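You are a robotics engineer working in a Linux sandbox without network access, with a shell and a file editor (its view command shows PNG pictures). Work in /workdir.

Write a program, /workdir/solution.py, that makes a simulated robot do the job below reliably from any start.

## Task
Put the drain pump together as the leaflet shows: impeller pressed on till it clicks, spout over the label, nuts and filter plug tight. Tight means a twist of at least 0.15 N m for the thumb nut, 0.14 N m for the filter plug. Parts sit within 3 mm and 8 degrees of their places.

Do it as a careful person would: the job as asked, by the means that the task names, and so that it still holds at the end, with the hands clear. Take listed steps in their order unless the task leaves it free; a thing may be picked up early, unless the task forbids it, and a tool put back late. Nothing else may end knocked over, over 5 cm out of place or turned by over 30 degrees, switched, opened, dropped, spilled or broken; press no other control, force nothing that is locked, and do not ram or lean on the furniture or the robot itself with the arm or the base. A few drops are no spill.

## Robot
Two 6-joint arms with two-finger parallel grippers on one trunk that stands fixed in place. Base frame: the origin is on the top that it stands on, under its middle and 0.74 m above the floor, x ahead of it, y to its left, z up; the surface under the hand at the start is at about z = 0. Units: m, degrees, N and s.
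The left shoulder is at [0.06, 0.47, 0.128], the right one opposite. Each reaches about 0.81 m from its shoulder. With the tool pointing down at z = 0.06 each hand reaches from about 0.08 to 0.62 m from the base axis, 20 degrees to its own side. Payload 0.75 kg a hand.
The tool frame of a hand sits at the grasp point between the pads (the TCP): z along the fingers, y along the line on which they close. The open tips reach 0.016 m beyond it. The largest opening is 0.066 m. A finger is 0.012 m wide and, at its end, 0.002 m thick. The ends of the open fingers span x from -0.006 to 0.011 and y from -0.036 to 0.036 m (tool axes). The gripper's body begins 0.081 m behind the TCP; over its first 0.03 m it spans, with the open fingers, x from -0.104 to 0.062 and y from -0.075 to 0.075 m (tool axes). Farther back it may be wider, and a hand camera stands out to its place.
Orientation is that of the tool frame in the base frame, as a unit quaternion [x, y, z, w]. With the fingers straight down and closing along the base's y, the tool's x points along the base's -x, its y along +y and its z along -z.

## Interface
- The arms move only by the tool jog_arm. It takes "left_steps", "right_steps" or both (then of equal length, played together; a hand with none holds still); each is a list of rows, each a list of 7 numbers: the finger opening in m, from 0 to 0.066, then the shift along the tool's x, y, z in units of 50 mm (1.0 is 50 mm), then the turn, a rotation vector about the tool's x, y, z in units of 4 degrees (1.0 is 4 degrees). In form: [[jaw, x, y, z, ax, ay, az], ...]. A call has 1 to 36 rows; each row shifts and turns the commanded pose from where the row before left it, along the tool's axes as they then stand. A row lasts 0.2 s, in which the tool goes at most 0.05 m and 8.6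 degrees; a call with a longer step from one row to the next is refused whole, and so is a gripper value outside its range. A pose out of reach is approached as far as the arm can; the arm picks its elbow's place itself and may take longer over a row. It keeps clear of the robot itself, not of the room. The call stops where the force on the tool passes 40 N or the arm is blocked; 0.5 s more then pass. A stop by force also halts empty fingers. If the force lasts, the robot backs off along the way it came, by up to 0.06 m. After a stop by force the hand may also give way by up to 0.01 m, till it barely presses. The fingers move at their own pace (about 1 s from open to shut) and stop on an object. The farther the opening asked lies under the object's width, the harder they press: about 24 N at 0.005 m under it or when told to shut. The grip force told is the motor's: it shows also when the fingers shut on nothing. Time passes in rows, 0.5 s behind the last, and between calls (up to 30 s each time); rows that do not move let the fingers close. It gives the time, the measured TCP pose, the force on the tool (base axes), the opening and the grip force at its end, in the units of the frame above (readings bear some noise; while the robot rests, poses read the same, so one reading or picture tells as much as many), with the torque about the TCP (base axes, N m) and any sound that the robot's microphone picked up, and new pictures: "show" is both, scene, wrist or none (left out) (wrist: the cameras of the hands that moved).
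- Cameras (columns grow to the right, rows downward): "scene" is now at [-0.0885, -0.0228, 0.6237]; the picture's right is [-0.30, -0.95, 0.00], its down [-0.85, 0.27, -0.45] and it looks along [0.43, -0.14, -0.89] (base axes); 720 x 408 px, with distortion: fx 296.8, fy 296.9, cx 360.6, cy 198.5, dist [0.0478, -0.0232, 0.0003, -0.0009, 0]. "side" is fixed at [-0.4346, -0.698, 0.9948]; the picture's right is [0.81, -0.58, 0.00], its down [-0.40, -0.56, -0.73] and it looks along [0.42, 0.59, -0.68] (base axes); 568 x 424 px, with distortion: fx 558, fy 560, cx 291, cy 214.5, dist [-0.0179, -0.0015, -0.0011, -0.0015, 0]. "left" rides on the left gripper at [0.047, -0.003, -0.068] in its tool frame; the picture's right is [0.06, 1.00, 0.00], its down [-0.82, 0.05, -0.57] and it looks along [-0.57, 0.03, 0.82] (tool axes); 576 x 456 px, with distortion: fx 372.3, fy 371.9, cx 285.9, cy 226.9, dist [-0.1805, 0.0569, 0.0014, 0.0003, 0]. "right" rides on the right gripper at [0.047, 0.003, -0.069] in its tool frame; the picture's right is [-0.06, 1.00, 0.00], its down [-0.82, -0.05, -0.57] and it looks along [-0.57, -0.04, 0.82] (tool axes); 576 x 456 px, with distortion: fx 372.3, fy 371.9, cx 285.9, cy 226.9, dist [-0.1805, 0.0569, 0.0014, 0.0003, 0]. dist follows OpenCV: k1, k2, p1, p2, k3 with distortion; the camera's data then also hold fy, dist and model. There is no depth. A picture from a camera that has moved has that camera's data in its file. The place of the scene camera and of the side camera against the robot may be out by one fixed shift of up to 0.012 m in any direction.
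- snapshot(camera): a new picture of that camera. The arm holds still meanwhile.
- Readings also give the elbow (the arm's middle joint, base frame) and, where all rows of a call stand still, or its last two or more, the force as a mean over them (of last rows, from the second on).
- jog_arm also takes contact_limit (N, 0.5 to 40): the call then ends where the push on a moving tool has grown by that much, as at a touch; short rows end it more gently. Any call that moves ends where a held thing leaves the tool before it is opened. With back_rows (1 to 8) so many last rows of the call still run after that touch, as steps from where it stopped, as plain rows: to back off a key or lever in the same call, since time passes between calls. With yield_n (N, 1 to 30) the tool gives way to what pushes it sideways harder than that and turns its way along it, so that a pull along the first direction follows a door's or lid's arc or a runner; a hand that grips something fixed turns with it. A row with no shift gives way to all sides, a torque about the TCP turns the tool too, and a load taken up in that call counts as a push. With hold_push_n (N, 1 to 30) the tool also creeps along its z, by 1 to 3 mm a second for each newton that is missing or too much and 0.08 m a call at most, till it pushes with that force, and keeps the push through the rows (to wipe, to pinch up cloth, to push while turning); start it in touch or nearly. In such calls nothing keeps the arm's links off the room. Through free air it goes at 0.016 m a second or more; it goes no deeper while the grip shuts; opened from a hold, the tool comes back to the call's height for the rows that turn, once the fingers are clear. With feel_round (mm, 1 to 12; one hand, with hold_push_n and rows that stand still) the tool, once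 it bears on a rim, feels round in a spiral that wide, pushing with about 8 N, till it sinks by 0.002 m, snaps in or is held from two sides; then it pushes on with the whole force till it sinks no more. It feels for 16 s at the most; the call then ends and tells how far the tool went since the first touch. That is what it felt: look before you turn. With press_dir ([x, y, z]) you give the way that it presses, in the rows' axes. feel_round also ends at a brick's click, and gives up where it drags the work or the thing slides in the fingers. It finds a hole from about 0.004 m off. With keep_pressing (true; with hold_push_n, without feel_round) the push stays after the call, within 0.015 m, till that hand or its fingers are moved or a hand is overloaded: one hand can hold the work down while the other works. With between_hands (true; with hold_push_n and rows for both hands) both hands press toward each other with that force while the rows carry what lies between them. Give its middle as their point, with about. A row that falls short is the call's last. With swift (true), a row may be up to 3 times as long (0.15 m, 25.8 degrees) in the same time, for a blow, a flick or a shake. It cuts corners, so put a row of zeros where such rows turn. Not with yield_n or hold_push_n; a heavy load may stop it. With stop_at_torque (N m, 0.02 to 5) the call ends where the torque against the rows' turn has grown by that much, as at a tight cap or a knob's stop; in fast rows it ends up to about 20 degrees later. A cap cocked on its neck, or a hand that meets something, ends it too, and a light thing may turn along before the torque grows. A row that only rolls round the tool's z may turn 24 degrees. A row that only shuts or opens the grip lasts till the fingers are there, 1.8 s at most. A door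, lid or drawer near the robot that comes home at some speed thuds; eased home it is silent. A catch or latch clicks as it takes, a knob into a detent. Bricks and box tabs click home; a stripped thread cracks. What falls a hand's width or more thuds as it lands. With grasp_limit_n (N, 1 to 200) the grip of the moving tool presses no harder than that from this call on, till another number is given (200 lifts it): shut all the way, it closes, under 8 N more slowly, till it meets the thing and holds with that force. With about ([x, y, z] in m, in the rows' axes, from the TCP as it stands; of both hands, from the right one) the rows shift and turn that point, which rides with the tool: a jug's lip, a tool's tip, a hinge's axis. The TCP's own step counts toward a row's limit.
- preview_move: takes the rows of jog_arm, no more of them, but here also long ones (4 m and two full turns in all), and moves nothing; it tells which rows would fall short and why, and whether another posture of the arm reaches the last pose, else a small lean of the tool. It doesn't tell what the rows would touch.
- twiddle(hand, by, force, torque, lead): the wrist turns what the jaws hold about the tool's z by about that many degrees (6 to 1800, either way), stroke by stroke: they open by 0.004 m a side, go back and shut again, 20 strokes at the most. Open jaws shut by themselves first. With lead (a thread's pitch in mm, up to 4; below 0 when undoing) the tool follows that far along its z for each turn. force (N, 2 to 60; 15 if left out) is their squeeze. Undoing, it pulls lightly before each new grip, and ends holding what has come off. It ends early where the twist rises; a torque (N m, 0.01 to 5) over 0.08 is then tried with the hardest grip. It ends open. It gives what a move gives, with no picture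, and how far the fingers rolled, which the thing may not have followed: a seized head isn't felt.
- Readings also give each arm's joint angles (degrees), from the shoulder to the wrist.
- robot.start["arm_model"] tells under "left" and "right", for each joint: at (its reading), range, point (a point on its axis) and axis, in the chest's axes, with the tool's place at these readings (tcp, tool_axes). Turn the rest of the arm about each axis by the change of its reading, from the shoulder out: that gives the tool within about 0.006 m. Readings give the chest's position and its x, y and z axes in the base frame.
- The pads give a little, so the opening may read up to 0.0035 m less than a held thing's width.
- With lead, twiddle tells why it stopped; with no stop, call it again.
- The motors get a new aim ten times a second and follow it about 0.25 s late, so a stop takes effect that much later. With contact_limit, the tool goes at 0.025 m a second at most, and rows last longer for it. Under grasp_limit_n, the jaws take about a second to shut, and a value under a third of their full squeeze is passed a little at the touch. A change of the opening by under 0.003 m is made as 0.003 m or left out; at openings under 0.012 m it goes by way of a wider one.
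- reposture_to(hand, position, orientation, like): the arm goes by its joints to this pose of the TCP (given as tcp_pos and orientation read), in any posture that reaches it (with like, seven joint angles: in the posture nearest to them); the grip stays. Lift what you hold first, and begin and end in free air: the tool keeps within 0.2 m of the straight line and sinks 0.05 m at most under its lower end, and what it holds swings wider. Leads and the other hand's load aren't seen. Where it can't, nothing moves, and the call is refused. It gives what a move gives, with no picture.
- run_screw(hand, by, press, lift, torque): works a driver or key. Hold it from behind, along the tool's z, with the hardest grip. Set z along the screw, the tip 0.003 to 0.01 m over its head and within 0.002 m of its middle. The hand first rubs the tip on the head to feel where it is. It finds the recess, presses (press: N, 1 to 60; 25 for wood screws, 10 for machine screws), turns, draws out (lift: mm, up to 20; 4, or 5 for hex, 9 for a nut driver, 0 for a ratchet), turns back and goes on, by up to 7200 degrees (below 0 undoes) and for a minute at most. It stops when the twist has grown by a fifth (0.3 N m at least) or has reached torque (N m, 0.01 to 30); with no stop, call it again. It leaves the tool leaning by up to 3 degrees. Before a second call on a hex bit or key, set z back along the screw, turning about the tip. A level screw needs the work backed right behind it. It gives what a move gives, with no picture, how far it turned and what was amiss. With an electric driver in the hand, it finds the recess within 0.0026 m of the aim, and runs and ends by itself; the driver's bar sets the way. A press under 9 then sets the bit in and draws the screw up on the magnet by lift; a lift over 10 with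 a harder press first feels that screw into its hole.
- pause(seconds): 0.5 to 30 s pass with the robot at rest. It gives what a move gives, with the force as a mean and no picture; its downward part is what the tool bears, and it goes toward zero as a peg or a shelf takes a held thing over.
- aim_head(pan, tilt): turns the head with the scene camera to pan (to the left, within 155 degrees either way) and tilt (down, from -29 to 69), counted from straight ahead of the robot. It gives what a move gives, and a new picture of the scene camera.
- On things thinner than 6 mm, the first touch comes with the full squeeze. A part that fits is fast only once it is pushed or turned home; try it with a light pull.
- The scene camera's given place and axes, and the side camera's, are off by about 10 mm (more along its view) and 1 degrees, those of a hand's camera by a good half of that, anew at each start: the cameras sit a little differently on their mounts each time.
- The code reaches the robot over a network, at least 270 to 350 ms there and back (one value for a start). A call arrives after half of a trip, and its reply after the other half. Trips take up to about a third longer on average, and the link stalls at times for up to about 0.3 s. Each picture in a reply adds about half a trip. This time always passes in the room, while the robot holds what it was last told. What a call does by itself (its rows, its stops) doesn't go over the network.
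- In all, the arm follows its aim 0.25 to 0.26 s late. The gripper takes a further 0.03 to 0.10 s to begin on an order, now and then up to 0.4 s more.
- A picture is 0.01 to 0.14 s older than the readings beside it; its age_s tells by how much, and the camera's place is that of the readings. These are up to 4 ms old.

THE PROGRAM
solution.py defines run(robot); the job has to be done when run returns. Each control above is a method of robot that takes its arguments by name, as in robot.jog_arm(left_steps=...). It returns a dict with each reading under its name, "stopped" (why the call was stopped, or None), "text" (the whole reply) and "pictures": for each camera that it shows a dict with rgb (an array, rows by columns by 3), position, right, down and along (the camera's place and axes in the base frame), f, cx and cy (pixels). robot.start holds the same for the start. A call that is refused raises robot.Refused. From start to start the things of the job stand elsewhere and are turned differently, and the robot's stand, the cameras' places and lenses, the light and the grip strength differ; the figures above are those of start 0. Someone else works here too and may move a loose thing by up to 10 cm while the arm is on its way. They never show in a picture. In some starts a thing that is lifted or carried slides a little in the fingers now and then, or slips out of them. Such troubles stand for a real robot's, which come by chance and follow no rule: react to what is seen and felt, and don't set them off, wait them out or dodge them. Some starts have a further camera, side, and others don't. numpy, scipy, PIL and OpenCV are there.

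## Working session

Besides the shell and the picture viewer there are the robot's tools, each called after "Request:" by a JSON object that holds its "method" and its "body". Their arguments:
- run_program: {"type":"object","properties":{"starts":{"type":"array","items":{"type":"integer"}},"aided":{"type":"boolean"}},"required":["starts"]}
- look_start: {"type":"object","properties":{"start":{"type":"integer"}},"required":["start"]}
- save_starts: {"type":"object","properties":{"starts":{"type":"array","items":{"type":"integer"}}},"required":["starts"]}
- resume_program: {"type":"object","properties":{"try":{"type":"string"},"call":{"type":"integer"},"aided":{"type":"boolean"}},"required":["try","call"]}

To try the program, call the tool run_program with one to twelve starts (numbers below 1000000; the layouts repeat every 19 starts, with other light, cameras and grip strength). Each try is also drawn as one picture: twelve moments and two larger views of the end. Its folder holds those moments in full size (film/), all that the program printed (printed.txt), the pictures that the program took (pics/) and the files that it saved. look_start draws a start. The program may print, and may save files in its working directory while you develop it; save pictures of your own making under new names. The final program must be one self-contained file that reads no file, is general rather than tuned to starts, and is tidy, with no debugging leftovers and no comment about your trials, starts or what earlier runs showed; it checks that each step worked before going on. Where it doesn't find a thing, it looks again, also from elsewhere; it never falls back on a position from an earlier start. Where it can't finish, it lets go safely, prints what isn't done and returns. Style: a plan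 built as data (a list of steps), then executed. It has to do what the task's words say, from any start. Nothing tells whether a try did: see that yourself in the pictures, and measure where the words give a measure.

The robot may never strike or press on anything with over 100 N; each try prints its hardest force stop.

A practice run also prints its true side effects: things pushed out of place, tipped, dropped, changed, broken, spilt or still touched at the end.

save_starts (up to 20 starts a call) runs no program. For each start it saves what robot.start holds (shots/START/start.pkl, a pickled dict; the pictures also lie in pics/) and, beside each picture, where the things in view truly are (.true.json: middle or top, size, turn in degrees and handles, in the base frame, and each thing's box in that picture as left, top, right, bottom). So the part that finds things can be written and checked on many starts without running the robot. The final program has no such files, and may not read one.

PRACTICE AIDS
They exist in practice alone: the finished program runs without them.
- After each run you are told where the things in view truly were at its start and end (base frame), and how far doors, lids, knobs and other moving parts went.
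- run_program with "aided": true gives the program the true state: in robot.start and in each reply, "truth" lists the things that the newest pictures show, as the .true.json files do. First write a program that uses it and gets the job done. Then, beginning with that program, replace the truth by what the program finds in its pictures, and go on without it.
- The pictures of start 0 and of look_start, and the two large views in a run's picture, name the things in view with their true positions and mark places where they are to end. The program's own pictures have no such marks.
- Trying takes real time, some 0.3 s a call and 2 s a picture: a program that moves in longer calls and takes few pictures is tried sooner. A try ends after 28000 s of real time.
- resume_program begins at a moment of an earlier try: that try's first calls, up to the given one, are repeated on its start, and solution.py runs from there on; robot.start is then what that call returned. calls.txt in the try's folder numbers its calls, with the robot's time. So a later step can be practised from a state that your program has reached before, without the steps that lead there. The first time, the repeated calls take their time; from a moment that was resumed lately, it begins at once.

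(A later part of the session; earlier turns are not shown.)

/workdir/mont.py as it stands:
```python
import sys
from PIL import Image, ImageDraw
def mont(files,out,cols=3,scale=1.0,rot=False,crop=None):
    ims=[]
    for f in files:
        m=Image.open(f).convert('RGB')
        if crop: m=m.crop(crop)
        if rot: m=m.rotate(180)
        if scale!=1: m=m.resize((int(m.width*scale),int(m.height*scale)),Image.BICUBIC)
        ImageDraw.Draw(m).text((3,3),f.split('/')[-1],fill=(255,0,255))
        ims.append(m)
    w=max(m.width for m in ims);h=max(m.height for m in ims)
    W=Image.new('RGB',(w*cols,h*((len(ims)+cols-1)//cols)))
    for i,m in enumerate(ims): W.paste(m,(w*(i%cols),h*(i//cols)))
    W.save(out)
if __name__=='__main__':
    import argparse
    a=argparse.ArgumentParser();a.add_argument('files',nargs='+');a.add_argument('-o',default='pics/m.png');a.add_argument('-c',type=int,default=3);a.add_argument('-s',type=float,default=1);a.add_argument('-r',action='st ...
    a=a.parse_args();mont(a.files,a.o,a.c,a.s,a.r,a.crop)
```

View /workdir/pics/m.png

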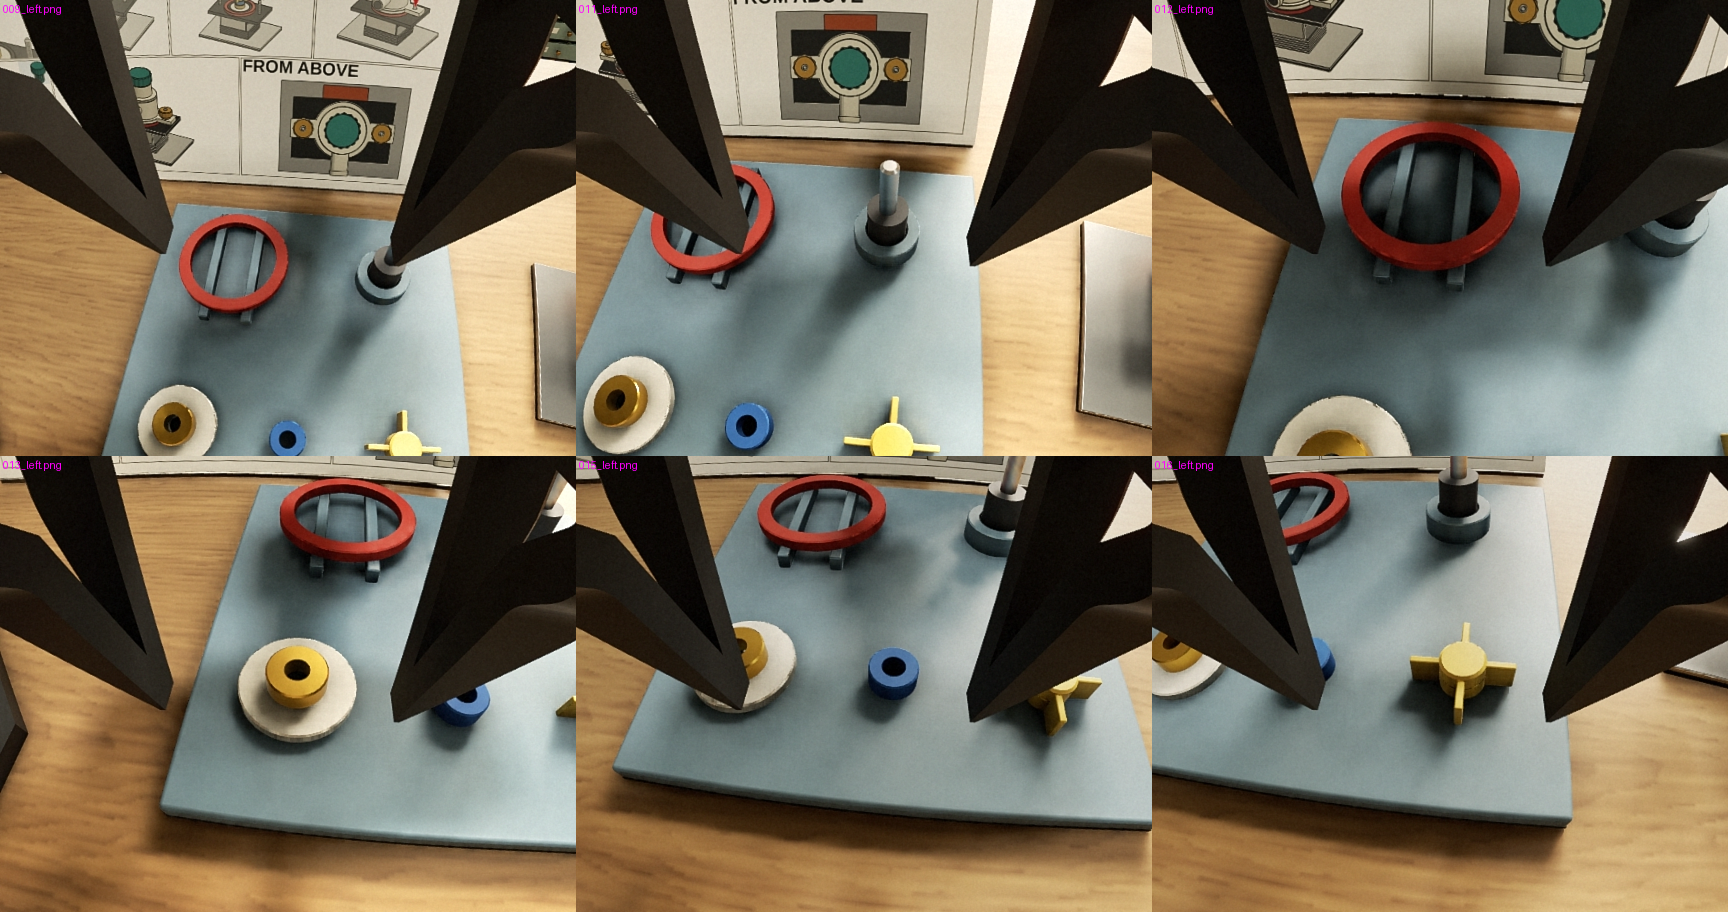

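View /workdir/pics/m2.png

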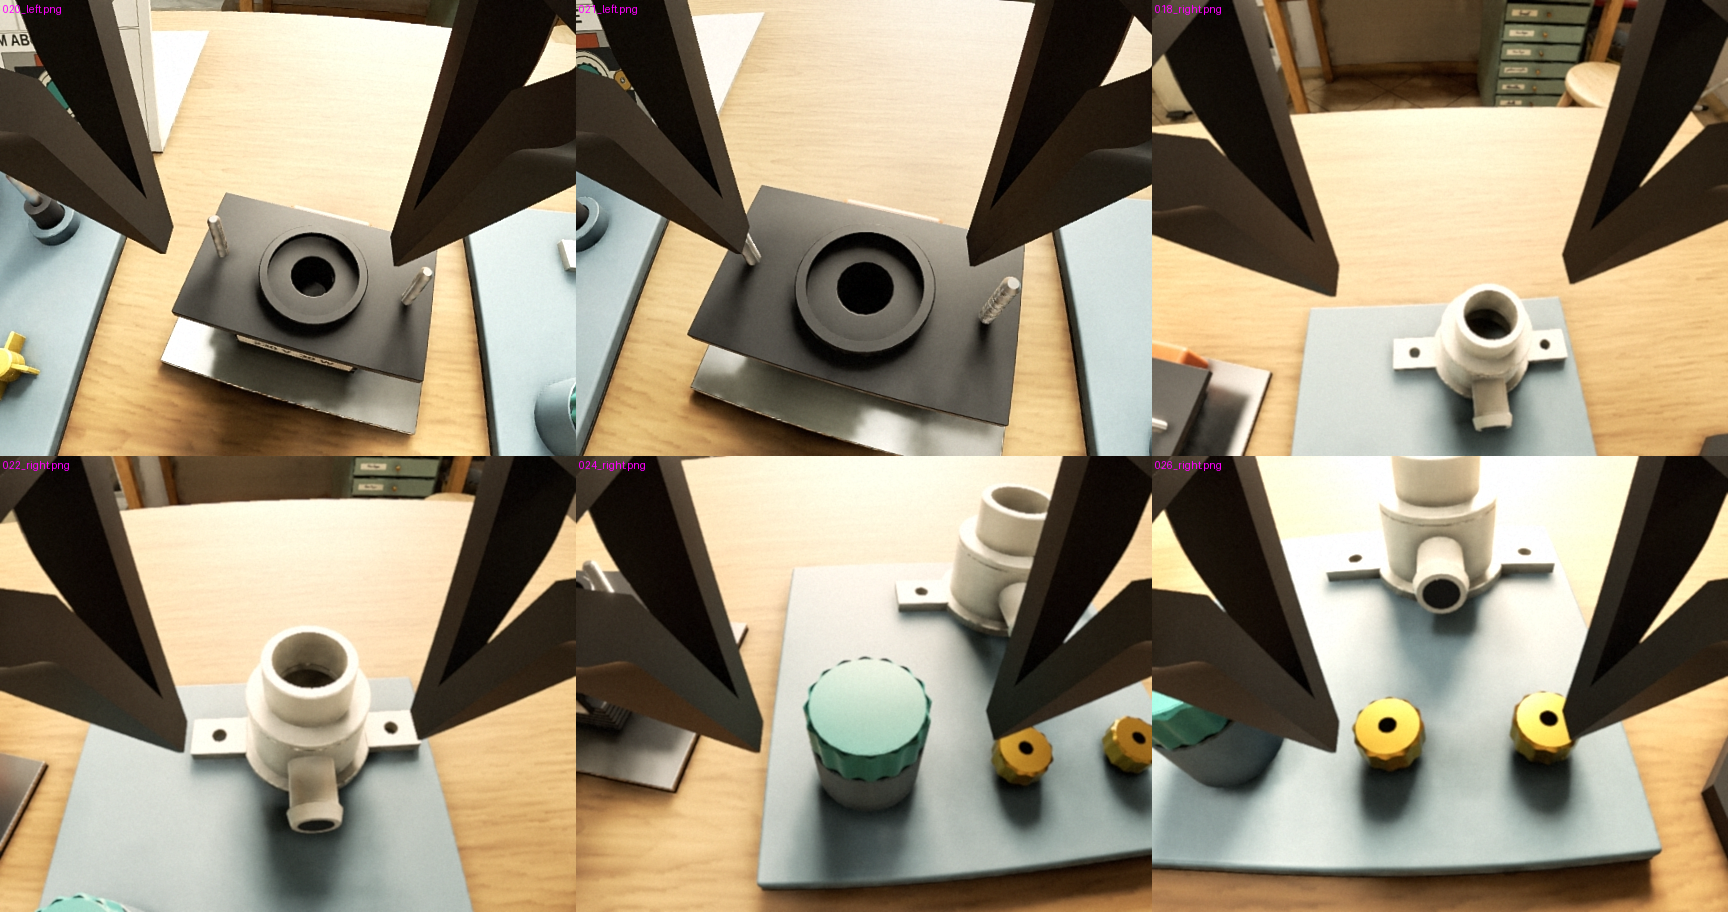

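```bash
cd /workdir
cat > solution.py <<'EOF'
import numpy as np, pickle
from scipy.spatial.transform import Rotation as Rot
DOWN = np.array([[-1,0,0],[0,1,0],[0,0,-1.]])
def Rz(d): return Rot.from_euler('z',d,degrees=True).as_matrix()
def Ry(d): return Rot.from_euler('y',d,degrees=True).as_matrix()
class X:
    def __init__(s,robot):
        s.r=robot; s.last=robot.start; s.log=[('start',None,None,robot.start)]
        s.cmd={h:s.pose(h) for h in ('left','right')}
    def pose(s,h):
        return np.array(s.last[h+'_tcp_pos']), Rot.from_quat(s.last[h+'_orientation']).as_matrix()
    def rows(s,p0,R0,p,R,jaw,step=0.03,ang=7):
        rv=Rot.from_matrix(R0.T@R).as_rotvec(degrees=True)
        n=int(max(1,np.ceil(np.linalg.norm(p-p0)/step),np.ceil(np.linalg.norm(rv)/ang)))
        out=[];Rc=R0
        for i in range(n):
            out.append([jaw,*(Rc.T@(p-p0)/n/0.05),*(rv/n/4)])
            Rc=Rc@Rot.from_rotvec(rv/n,degrees=True).as_matrix()
        return [[float(v) for v in r] for r in out]
    def rec(s,kind,h):
        p,R=s.cmd[h]
        p1,R1=s.pose(h)
        print(kind,h,'cmd',p.round(4),'err mm',((p1-p)*1000).round(1),'rot',Rot.from_matrix(R1@R.T).as_rotvec(degrees=True).round(2),'F',s.last[h+'_contact_force'],s.last[h+'_wrist_torque'],s.last['stopped'],s.last[h+'_joint angles'])
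        s.log.append((kind,h,s.cmd[h],s.last))
    def go(s,h,p,R,jaw=0.066,show='none',step=0.03,wait=0,**k):
        p=np.array(p,float)
        p0,R0=s.cmd[h]
        rows=s.rows(p0,R0,p,R,jaw,step)+[[jaw,0,0,0,0,0,0]]*wait
        s.last=s.r.jog_arm(**{h+'_steps':rows},show=show,**k)
        s.cmd[h]=(p,R); s.rec('go',h)
    def rep(s,h,p,R):
        s.last=s.r.reposture_to(hand=h,position=list(p),orientation=list(Rot.from_matrix(R).as_quat()))
        s.cmd[h]=(np.array(p),R); s.rec('rep',h)
    def pause(s,h,t):
        s.last=s.r.pause(seconds=t); s.rec('pause',h)
def run(robot):
    x=X(robot)
    rng=np.random.default_rng(0)
    x.rep('right',[0.2,-0.25,0.2],DOWN)
    print(x.last['text'])
    x.rep('left',[0.2,0.1,0.25],DOWN)
    print(robot.preview_move(left_steps=[[0.066,0,0,0,0,0,0]]))
    c=np.array([0.17,-0.03,0.135])
    x.go('left',c,DOWN)
    x.pause('left',1); x.pause('left',3)
    for ax in range(3):
        p=c.copy()
        for d in [2]*8+[-2]*16+[2]*8:
            p[ax]+=d/1000
            x.go('left',p,DOWN)
    for i in range(40):
        p=c+rng.normal(size=3)*0.008
        R=Rot.from_rotvec(rng.normal(size=3)*2,degrees=True).as_matrix()@DOWN
        x.go('left',p,R,step=0.005,show='wrist' if i<16 else 'none')
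        if i%5==0: x.pause('left',2)
    for j in [0.05,0.04,0.03,0.02,0.01,0.0]:
        x.go('left',c+[0,0,0.1],Ry(20)@DOWN,jaw=j,wait=5,show='wrist')
    pickle.dump(x.log,open('log.pkl','wb'))
EOF
```

```text
(no output)
```

Request:
{"method": "run_program", "body": {"starts": [0], "aided": true}}

```text
start 0: the program ran to its end; ended at 219 s after 156 calls; force stops 0; side effects: none; picture: runs/003_start0/film.png
truly, at the start (base frame, m): pump motor middle [0.19, -0.032, 0.044], turned -101.0 degrees; rotor middle [0.23, 0.15, 0.041], turned -90.0 degrees; bearing plate middle [0.13, 0.26, 0.018], turned -90.0 degrees; shaft seal middle [0.13, 0.2, 0.016], turned -90.0 degrees; gasket ring middle [0.23, 0.245, 0.022], turned -90.0 degrees; pump housing middle [0.227, -0.27, 0.044], turned -90.0 degrees; impeller middle [0.13, 0.14, 0.018], turned -90.0 degrees; thumb nut middle [0.125, -0.25, 0.019], turned 0.0 degrees; thumb nut middle [0.125, -0.305, 0.019], turned 0.0 degrees; filter plug middle [0.13, -0.185, 0.036], turned 0.0 degrees; pump leaflet middle [0.403, 0.309, 0.133], turned -89.0 degrees; rotor board middle [0.18, 0.2, 0.012], turned -90.0 degrees; housing board middle [0.18, -0.24, 0.021], turned -90.0 degrees
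truly, at the end (base frame, m): pump motor middle [0.19, -0.032, 0.044], turned -101.0 degrees; rotor middle [0.23, 0.15, 0.041], turned -90.0 degrees; bearing plate middle [0.13, 0.26, 0.018], turned -90.0 degrees; shaft seal middle [0.13, 0.2, 0.016], turned -90.0 degrees; gasket ring middle [0.23, 0.245, 0.022], turned -90.0 degrees; pump housing middle [0.227, -0.27, 0.044], turned -90.0 degrees; impeller middle [0.13, 0.14, 0.018], turned -90.0 degrees; thumb nut middle [0.125, -0.25, 0.019], turned 0.0 degrees; thumb nut middle [0.125, -0.305, 0.019], turned 0.0 degrees; filter plug middle [0.13, -0.185, 0.036], turned 0.0 degrees; housing board middle [0.18, -0.24, 0.021], turned -90.0 degrees; rotor board middle [0.18, 0.2, 0.012], turned -90.0 degrees; pump leaflet middle [0.403, 0.309, 0.133], turned -89.0 degrees
2, -1.9] [-0.08, -0.04, 0.03] None [78.1, 35.9, 0.0, 56.4, -3.3, 91.3, 76.7]
go left cmd [ 0.1662 -0.0253  0.1297] err mm [  2.3   0.6 -24.3] rot [ 2.94  0.61 -0.01] F [2.0, -8.3, 1.2] [0.11, -0.02, 0.02] None [78.8, 33.1, 0.0, 65.0, -2.9, 83.2, 80.4]
go left cmd [ 0.1764 -0.0338  0.1363] err mm [ -2.7   3.2 -19.8] rot [ 2.24  0.19 -0.11] F [-1.1, 2.5, -1.9] [0.02, -0.02, 0.02] None [77.5, 32.9, 0.0, 63.0, -0.6, 83.5, 80.1]
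go left cmd [ 0.1711 -0.0115  0.1287] err mm [ -1.2  -0.2 -22.4] rot [ 2.39  0.53 -0.2 ] F [2.4, -8.2, -0.3] [0.0, -0.02, 0.02] None [77.4, 32.0, 0.0, 66.7, -0.5, 84.8, 78.4]
pause left cmd [ 0.1711 -0.0115  0.1287] err mm [ -1.2   0.  -22.4] rot [ 2.39  0.53 -0.2 ] F [2.0, -8.3, 0.0] [-0.01, 0.02, -0.01] None [77.4, 31.9, 0.0, 66.8, -0.5, 84.8, 78.4]
go left cmd [ 0.1699 -0.0345  0.1281] err mm [ 1.   3.3 -6.6] rot [0.87 0.22 0.26] F [-1.3, 8.6, -1.7] [-0.07, 0.01, 0.02] None [78.1, 39.6, 0.0, 50.7, -1.5, 96.5, 74.1]
go left cmd [ 0.1648 -0.0246  0.131 ] err mm [ -0.4   0.5 -23.7] rot [ 2.89  0.18 -0.54] F [1.7, -8.7, 0.5] [0.12, -0.03, -0.02] None [77.7, 36.7, 0.0, 58.5, 0.9, 90.8, 76.8]
go left cmd [ 0.1662 -0.038   0.1294] err mm [ -1.    0.7 -24.5] rot [ 2.81  0.41 -0.38] F [1.9, -9.6, 0.4] [0.14, -0.07, 0.0] None [77.2, 35.2, 0.0, 61.3, 2.8, 83.9, 79.6]
go left cmd [ 0.16   -0.0395  0.1209] err mm [  1.2   0.1 -24.3] rot [2.73 0.66 0.36] F [1.3, -8.8, 0.0] [0.08, 0.06, 0.0] None [80.9, 35.2, 0.0, 63.2, -5.5, 81.5, 79.6]
go left cmd [ 0.17  -0.03   0.235] err mm [-0.7 -1.1 -9.4] rot [ 0.75 -0.42 -0.37] F [-1.3, 2.2, -0.4] [-0.11, -0.04, 0.07] None [70.7, 49.6, 0.0, 13.4, 21.7, 122.7, 81.4]
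go left cmd [ 0.17  -0.03   0.235] err mm [-0.2 -1.  -9.4] rot [ 0.77 -0.42 -0.25] F [-1.5, 1.2, 0.6] [0.01, -0.02, 0.05] None [70.6, 49.6, 0.0, 13.3, 21.8, 122.7, 81.4]
go left cmd [ 0.17  -0.03   0.235] err mm [  0.1  -1.9 -14.4] rot [ 1.33 -0.08 -0.35] F [0.6, -2.1, 0.4] [0.09, 0.07, -0.05] None [70.6, 49.9, 0.0, 13.8, 21.8, 122.5, 81.3]
go left cmd [ 0.17  -0.03   0.235] err mm [ 0.4 -1.  -9.1] rot [ 0.62 -0.66 -0.46] F [-0.7, 2.4, -0.3] [-0.1, -0.04, 0.01] None [70.6, 49.6, 0.0, 13.3, 21.6, 122.7, 81.2]
go left cmd [ 0.17  -0.03   0.235] err mm [ 0.6 -0.9 -9.5] rot [ 0.88 -0.55 -0.27] F [0.6, -0.7, 0.6] [0.08, 0.03, -0.06] None [70.6, 49.7, 0.0, 13.0, 21.6, 122.9, 81.4]
go left cmd [ 0.17  -0.03   0.235] err mm [  0.7  -2.  -13.3] rot [ 1.   -0.42 -0.29] F [-0.9, 0.8, 0.2] [-0.08, -0.05, 0.06] None [70.6, 49.8, 0.0, 13.8, 21.6, 122.4, 81.3]
```

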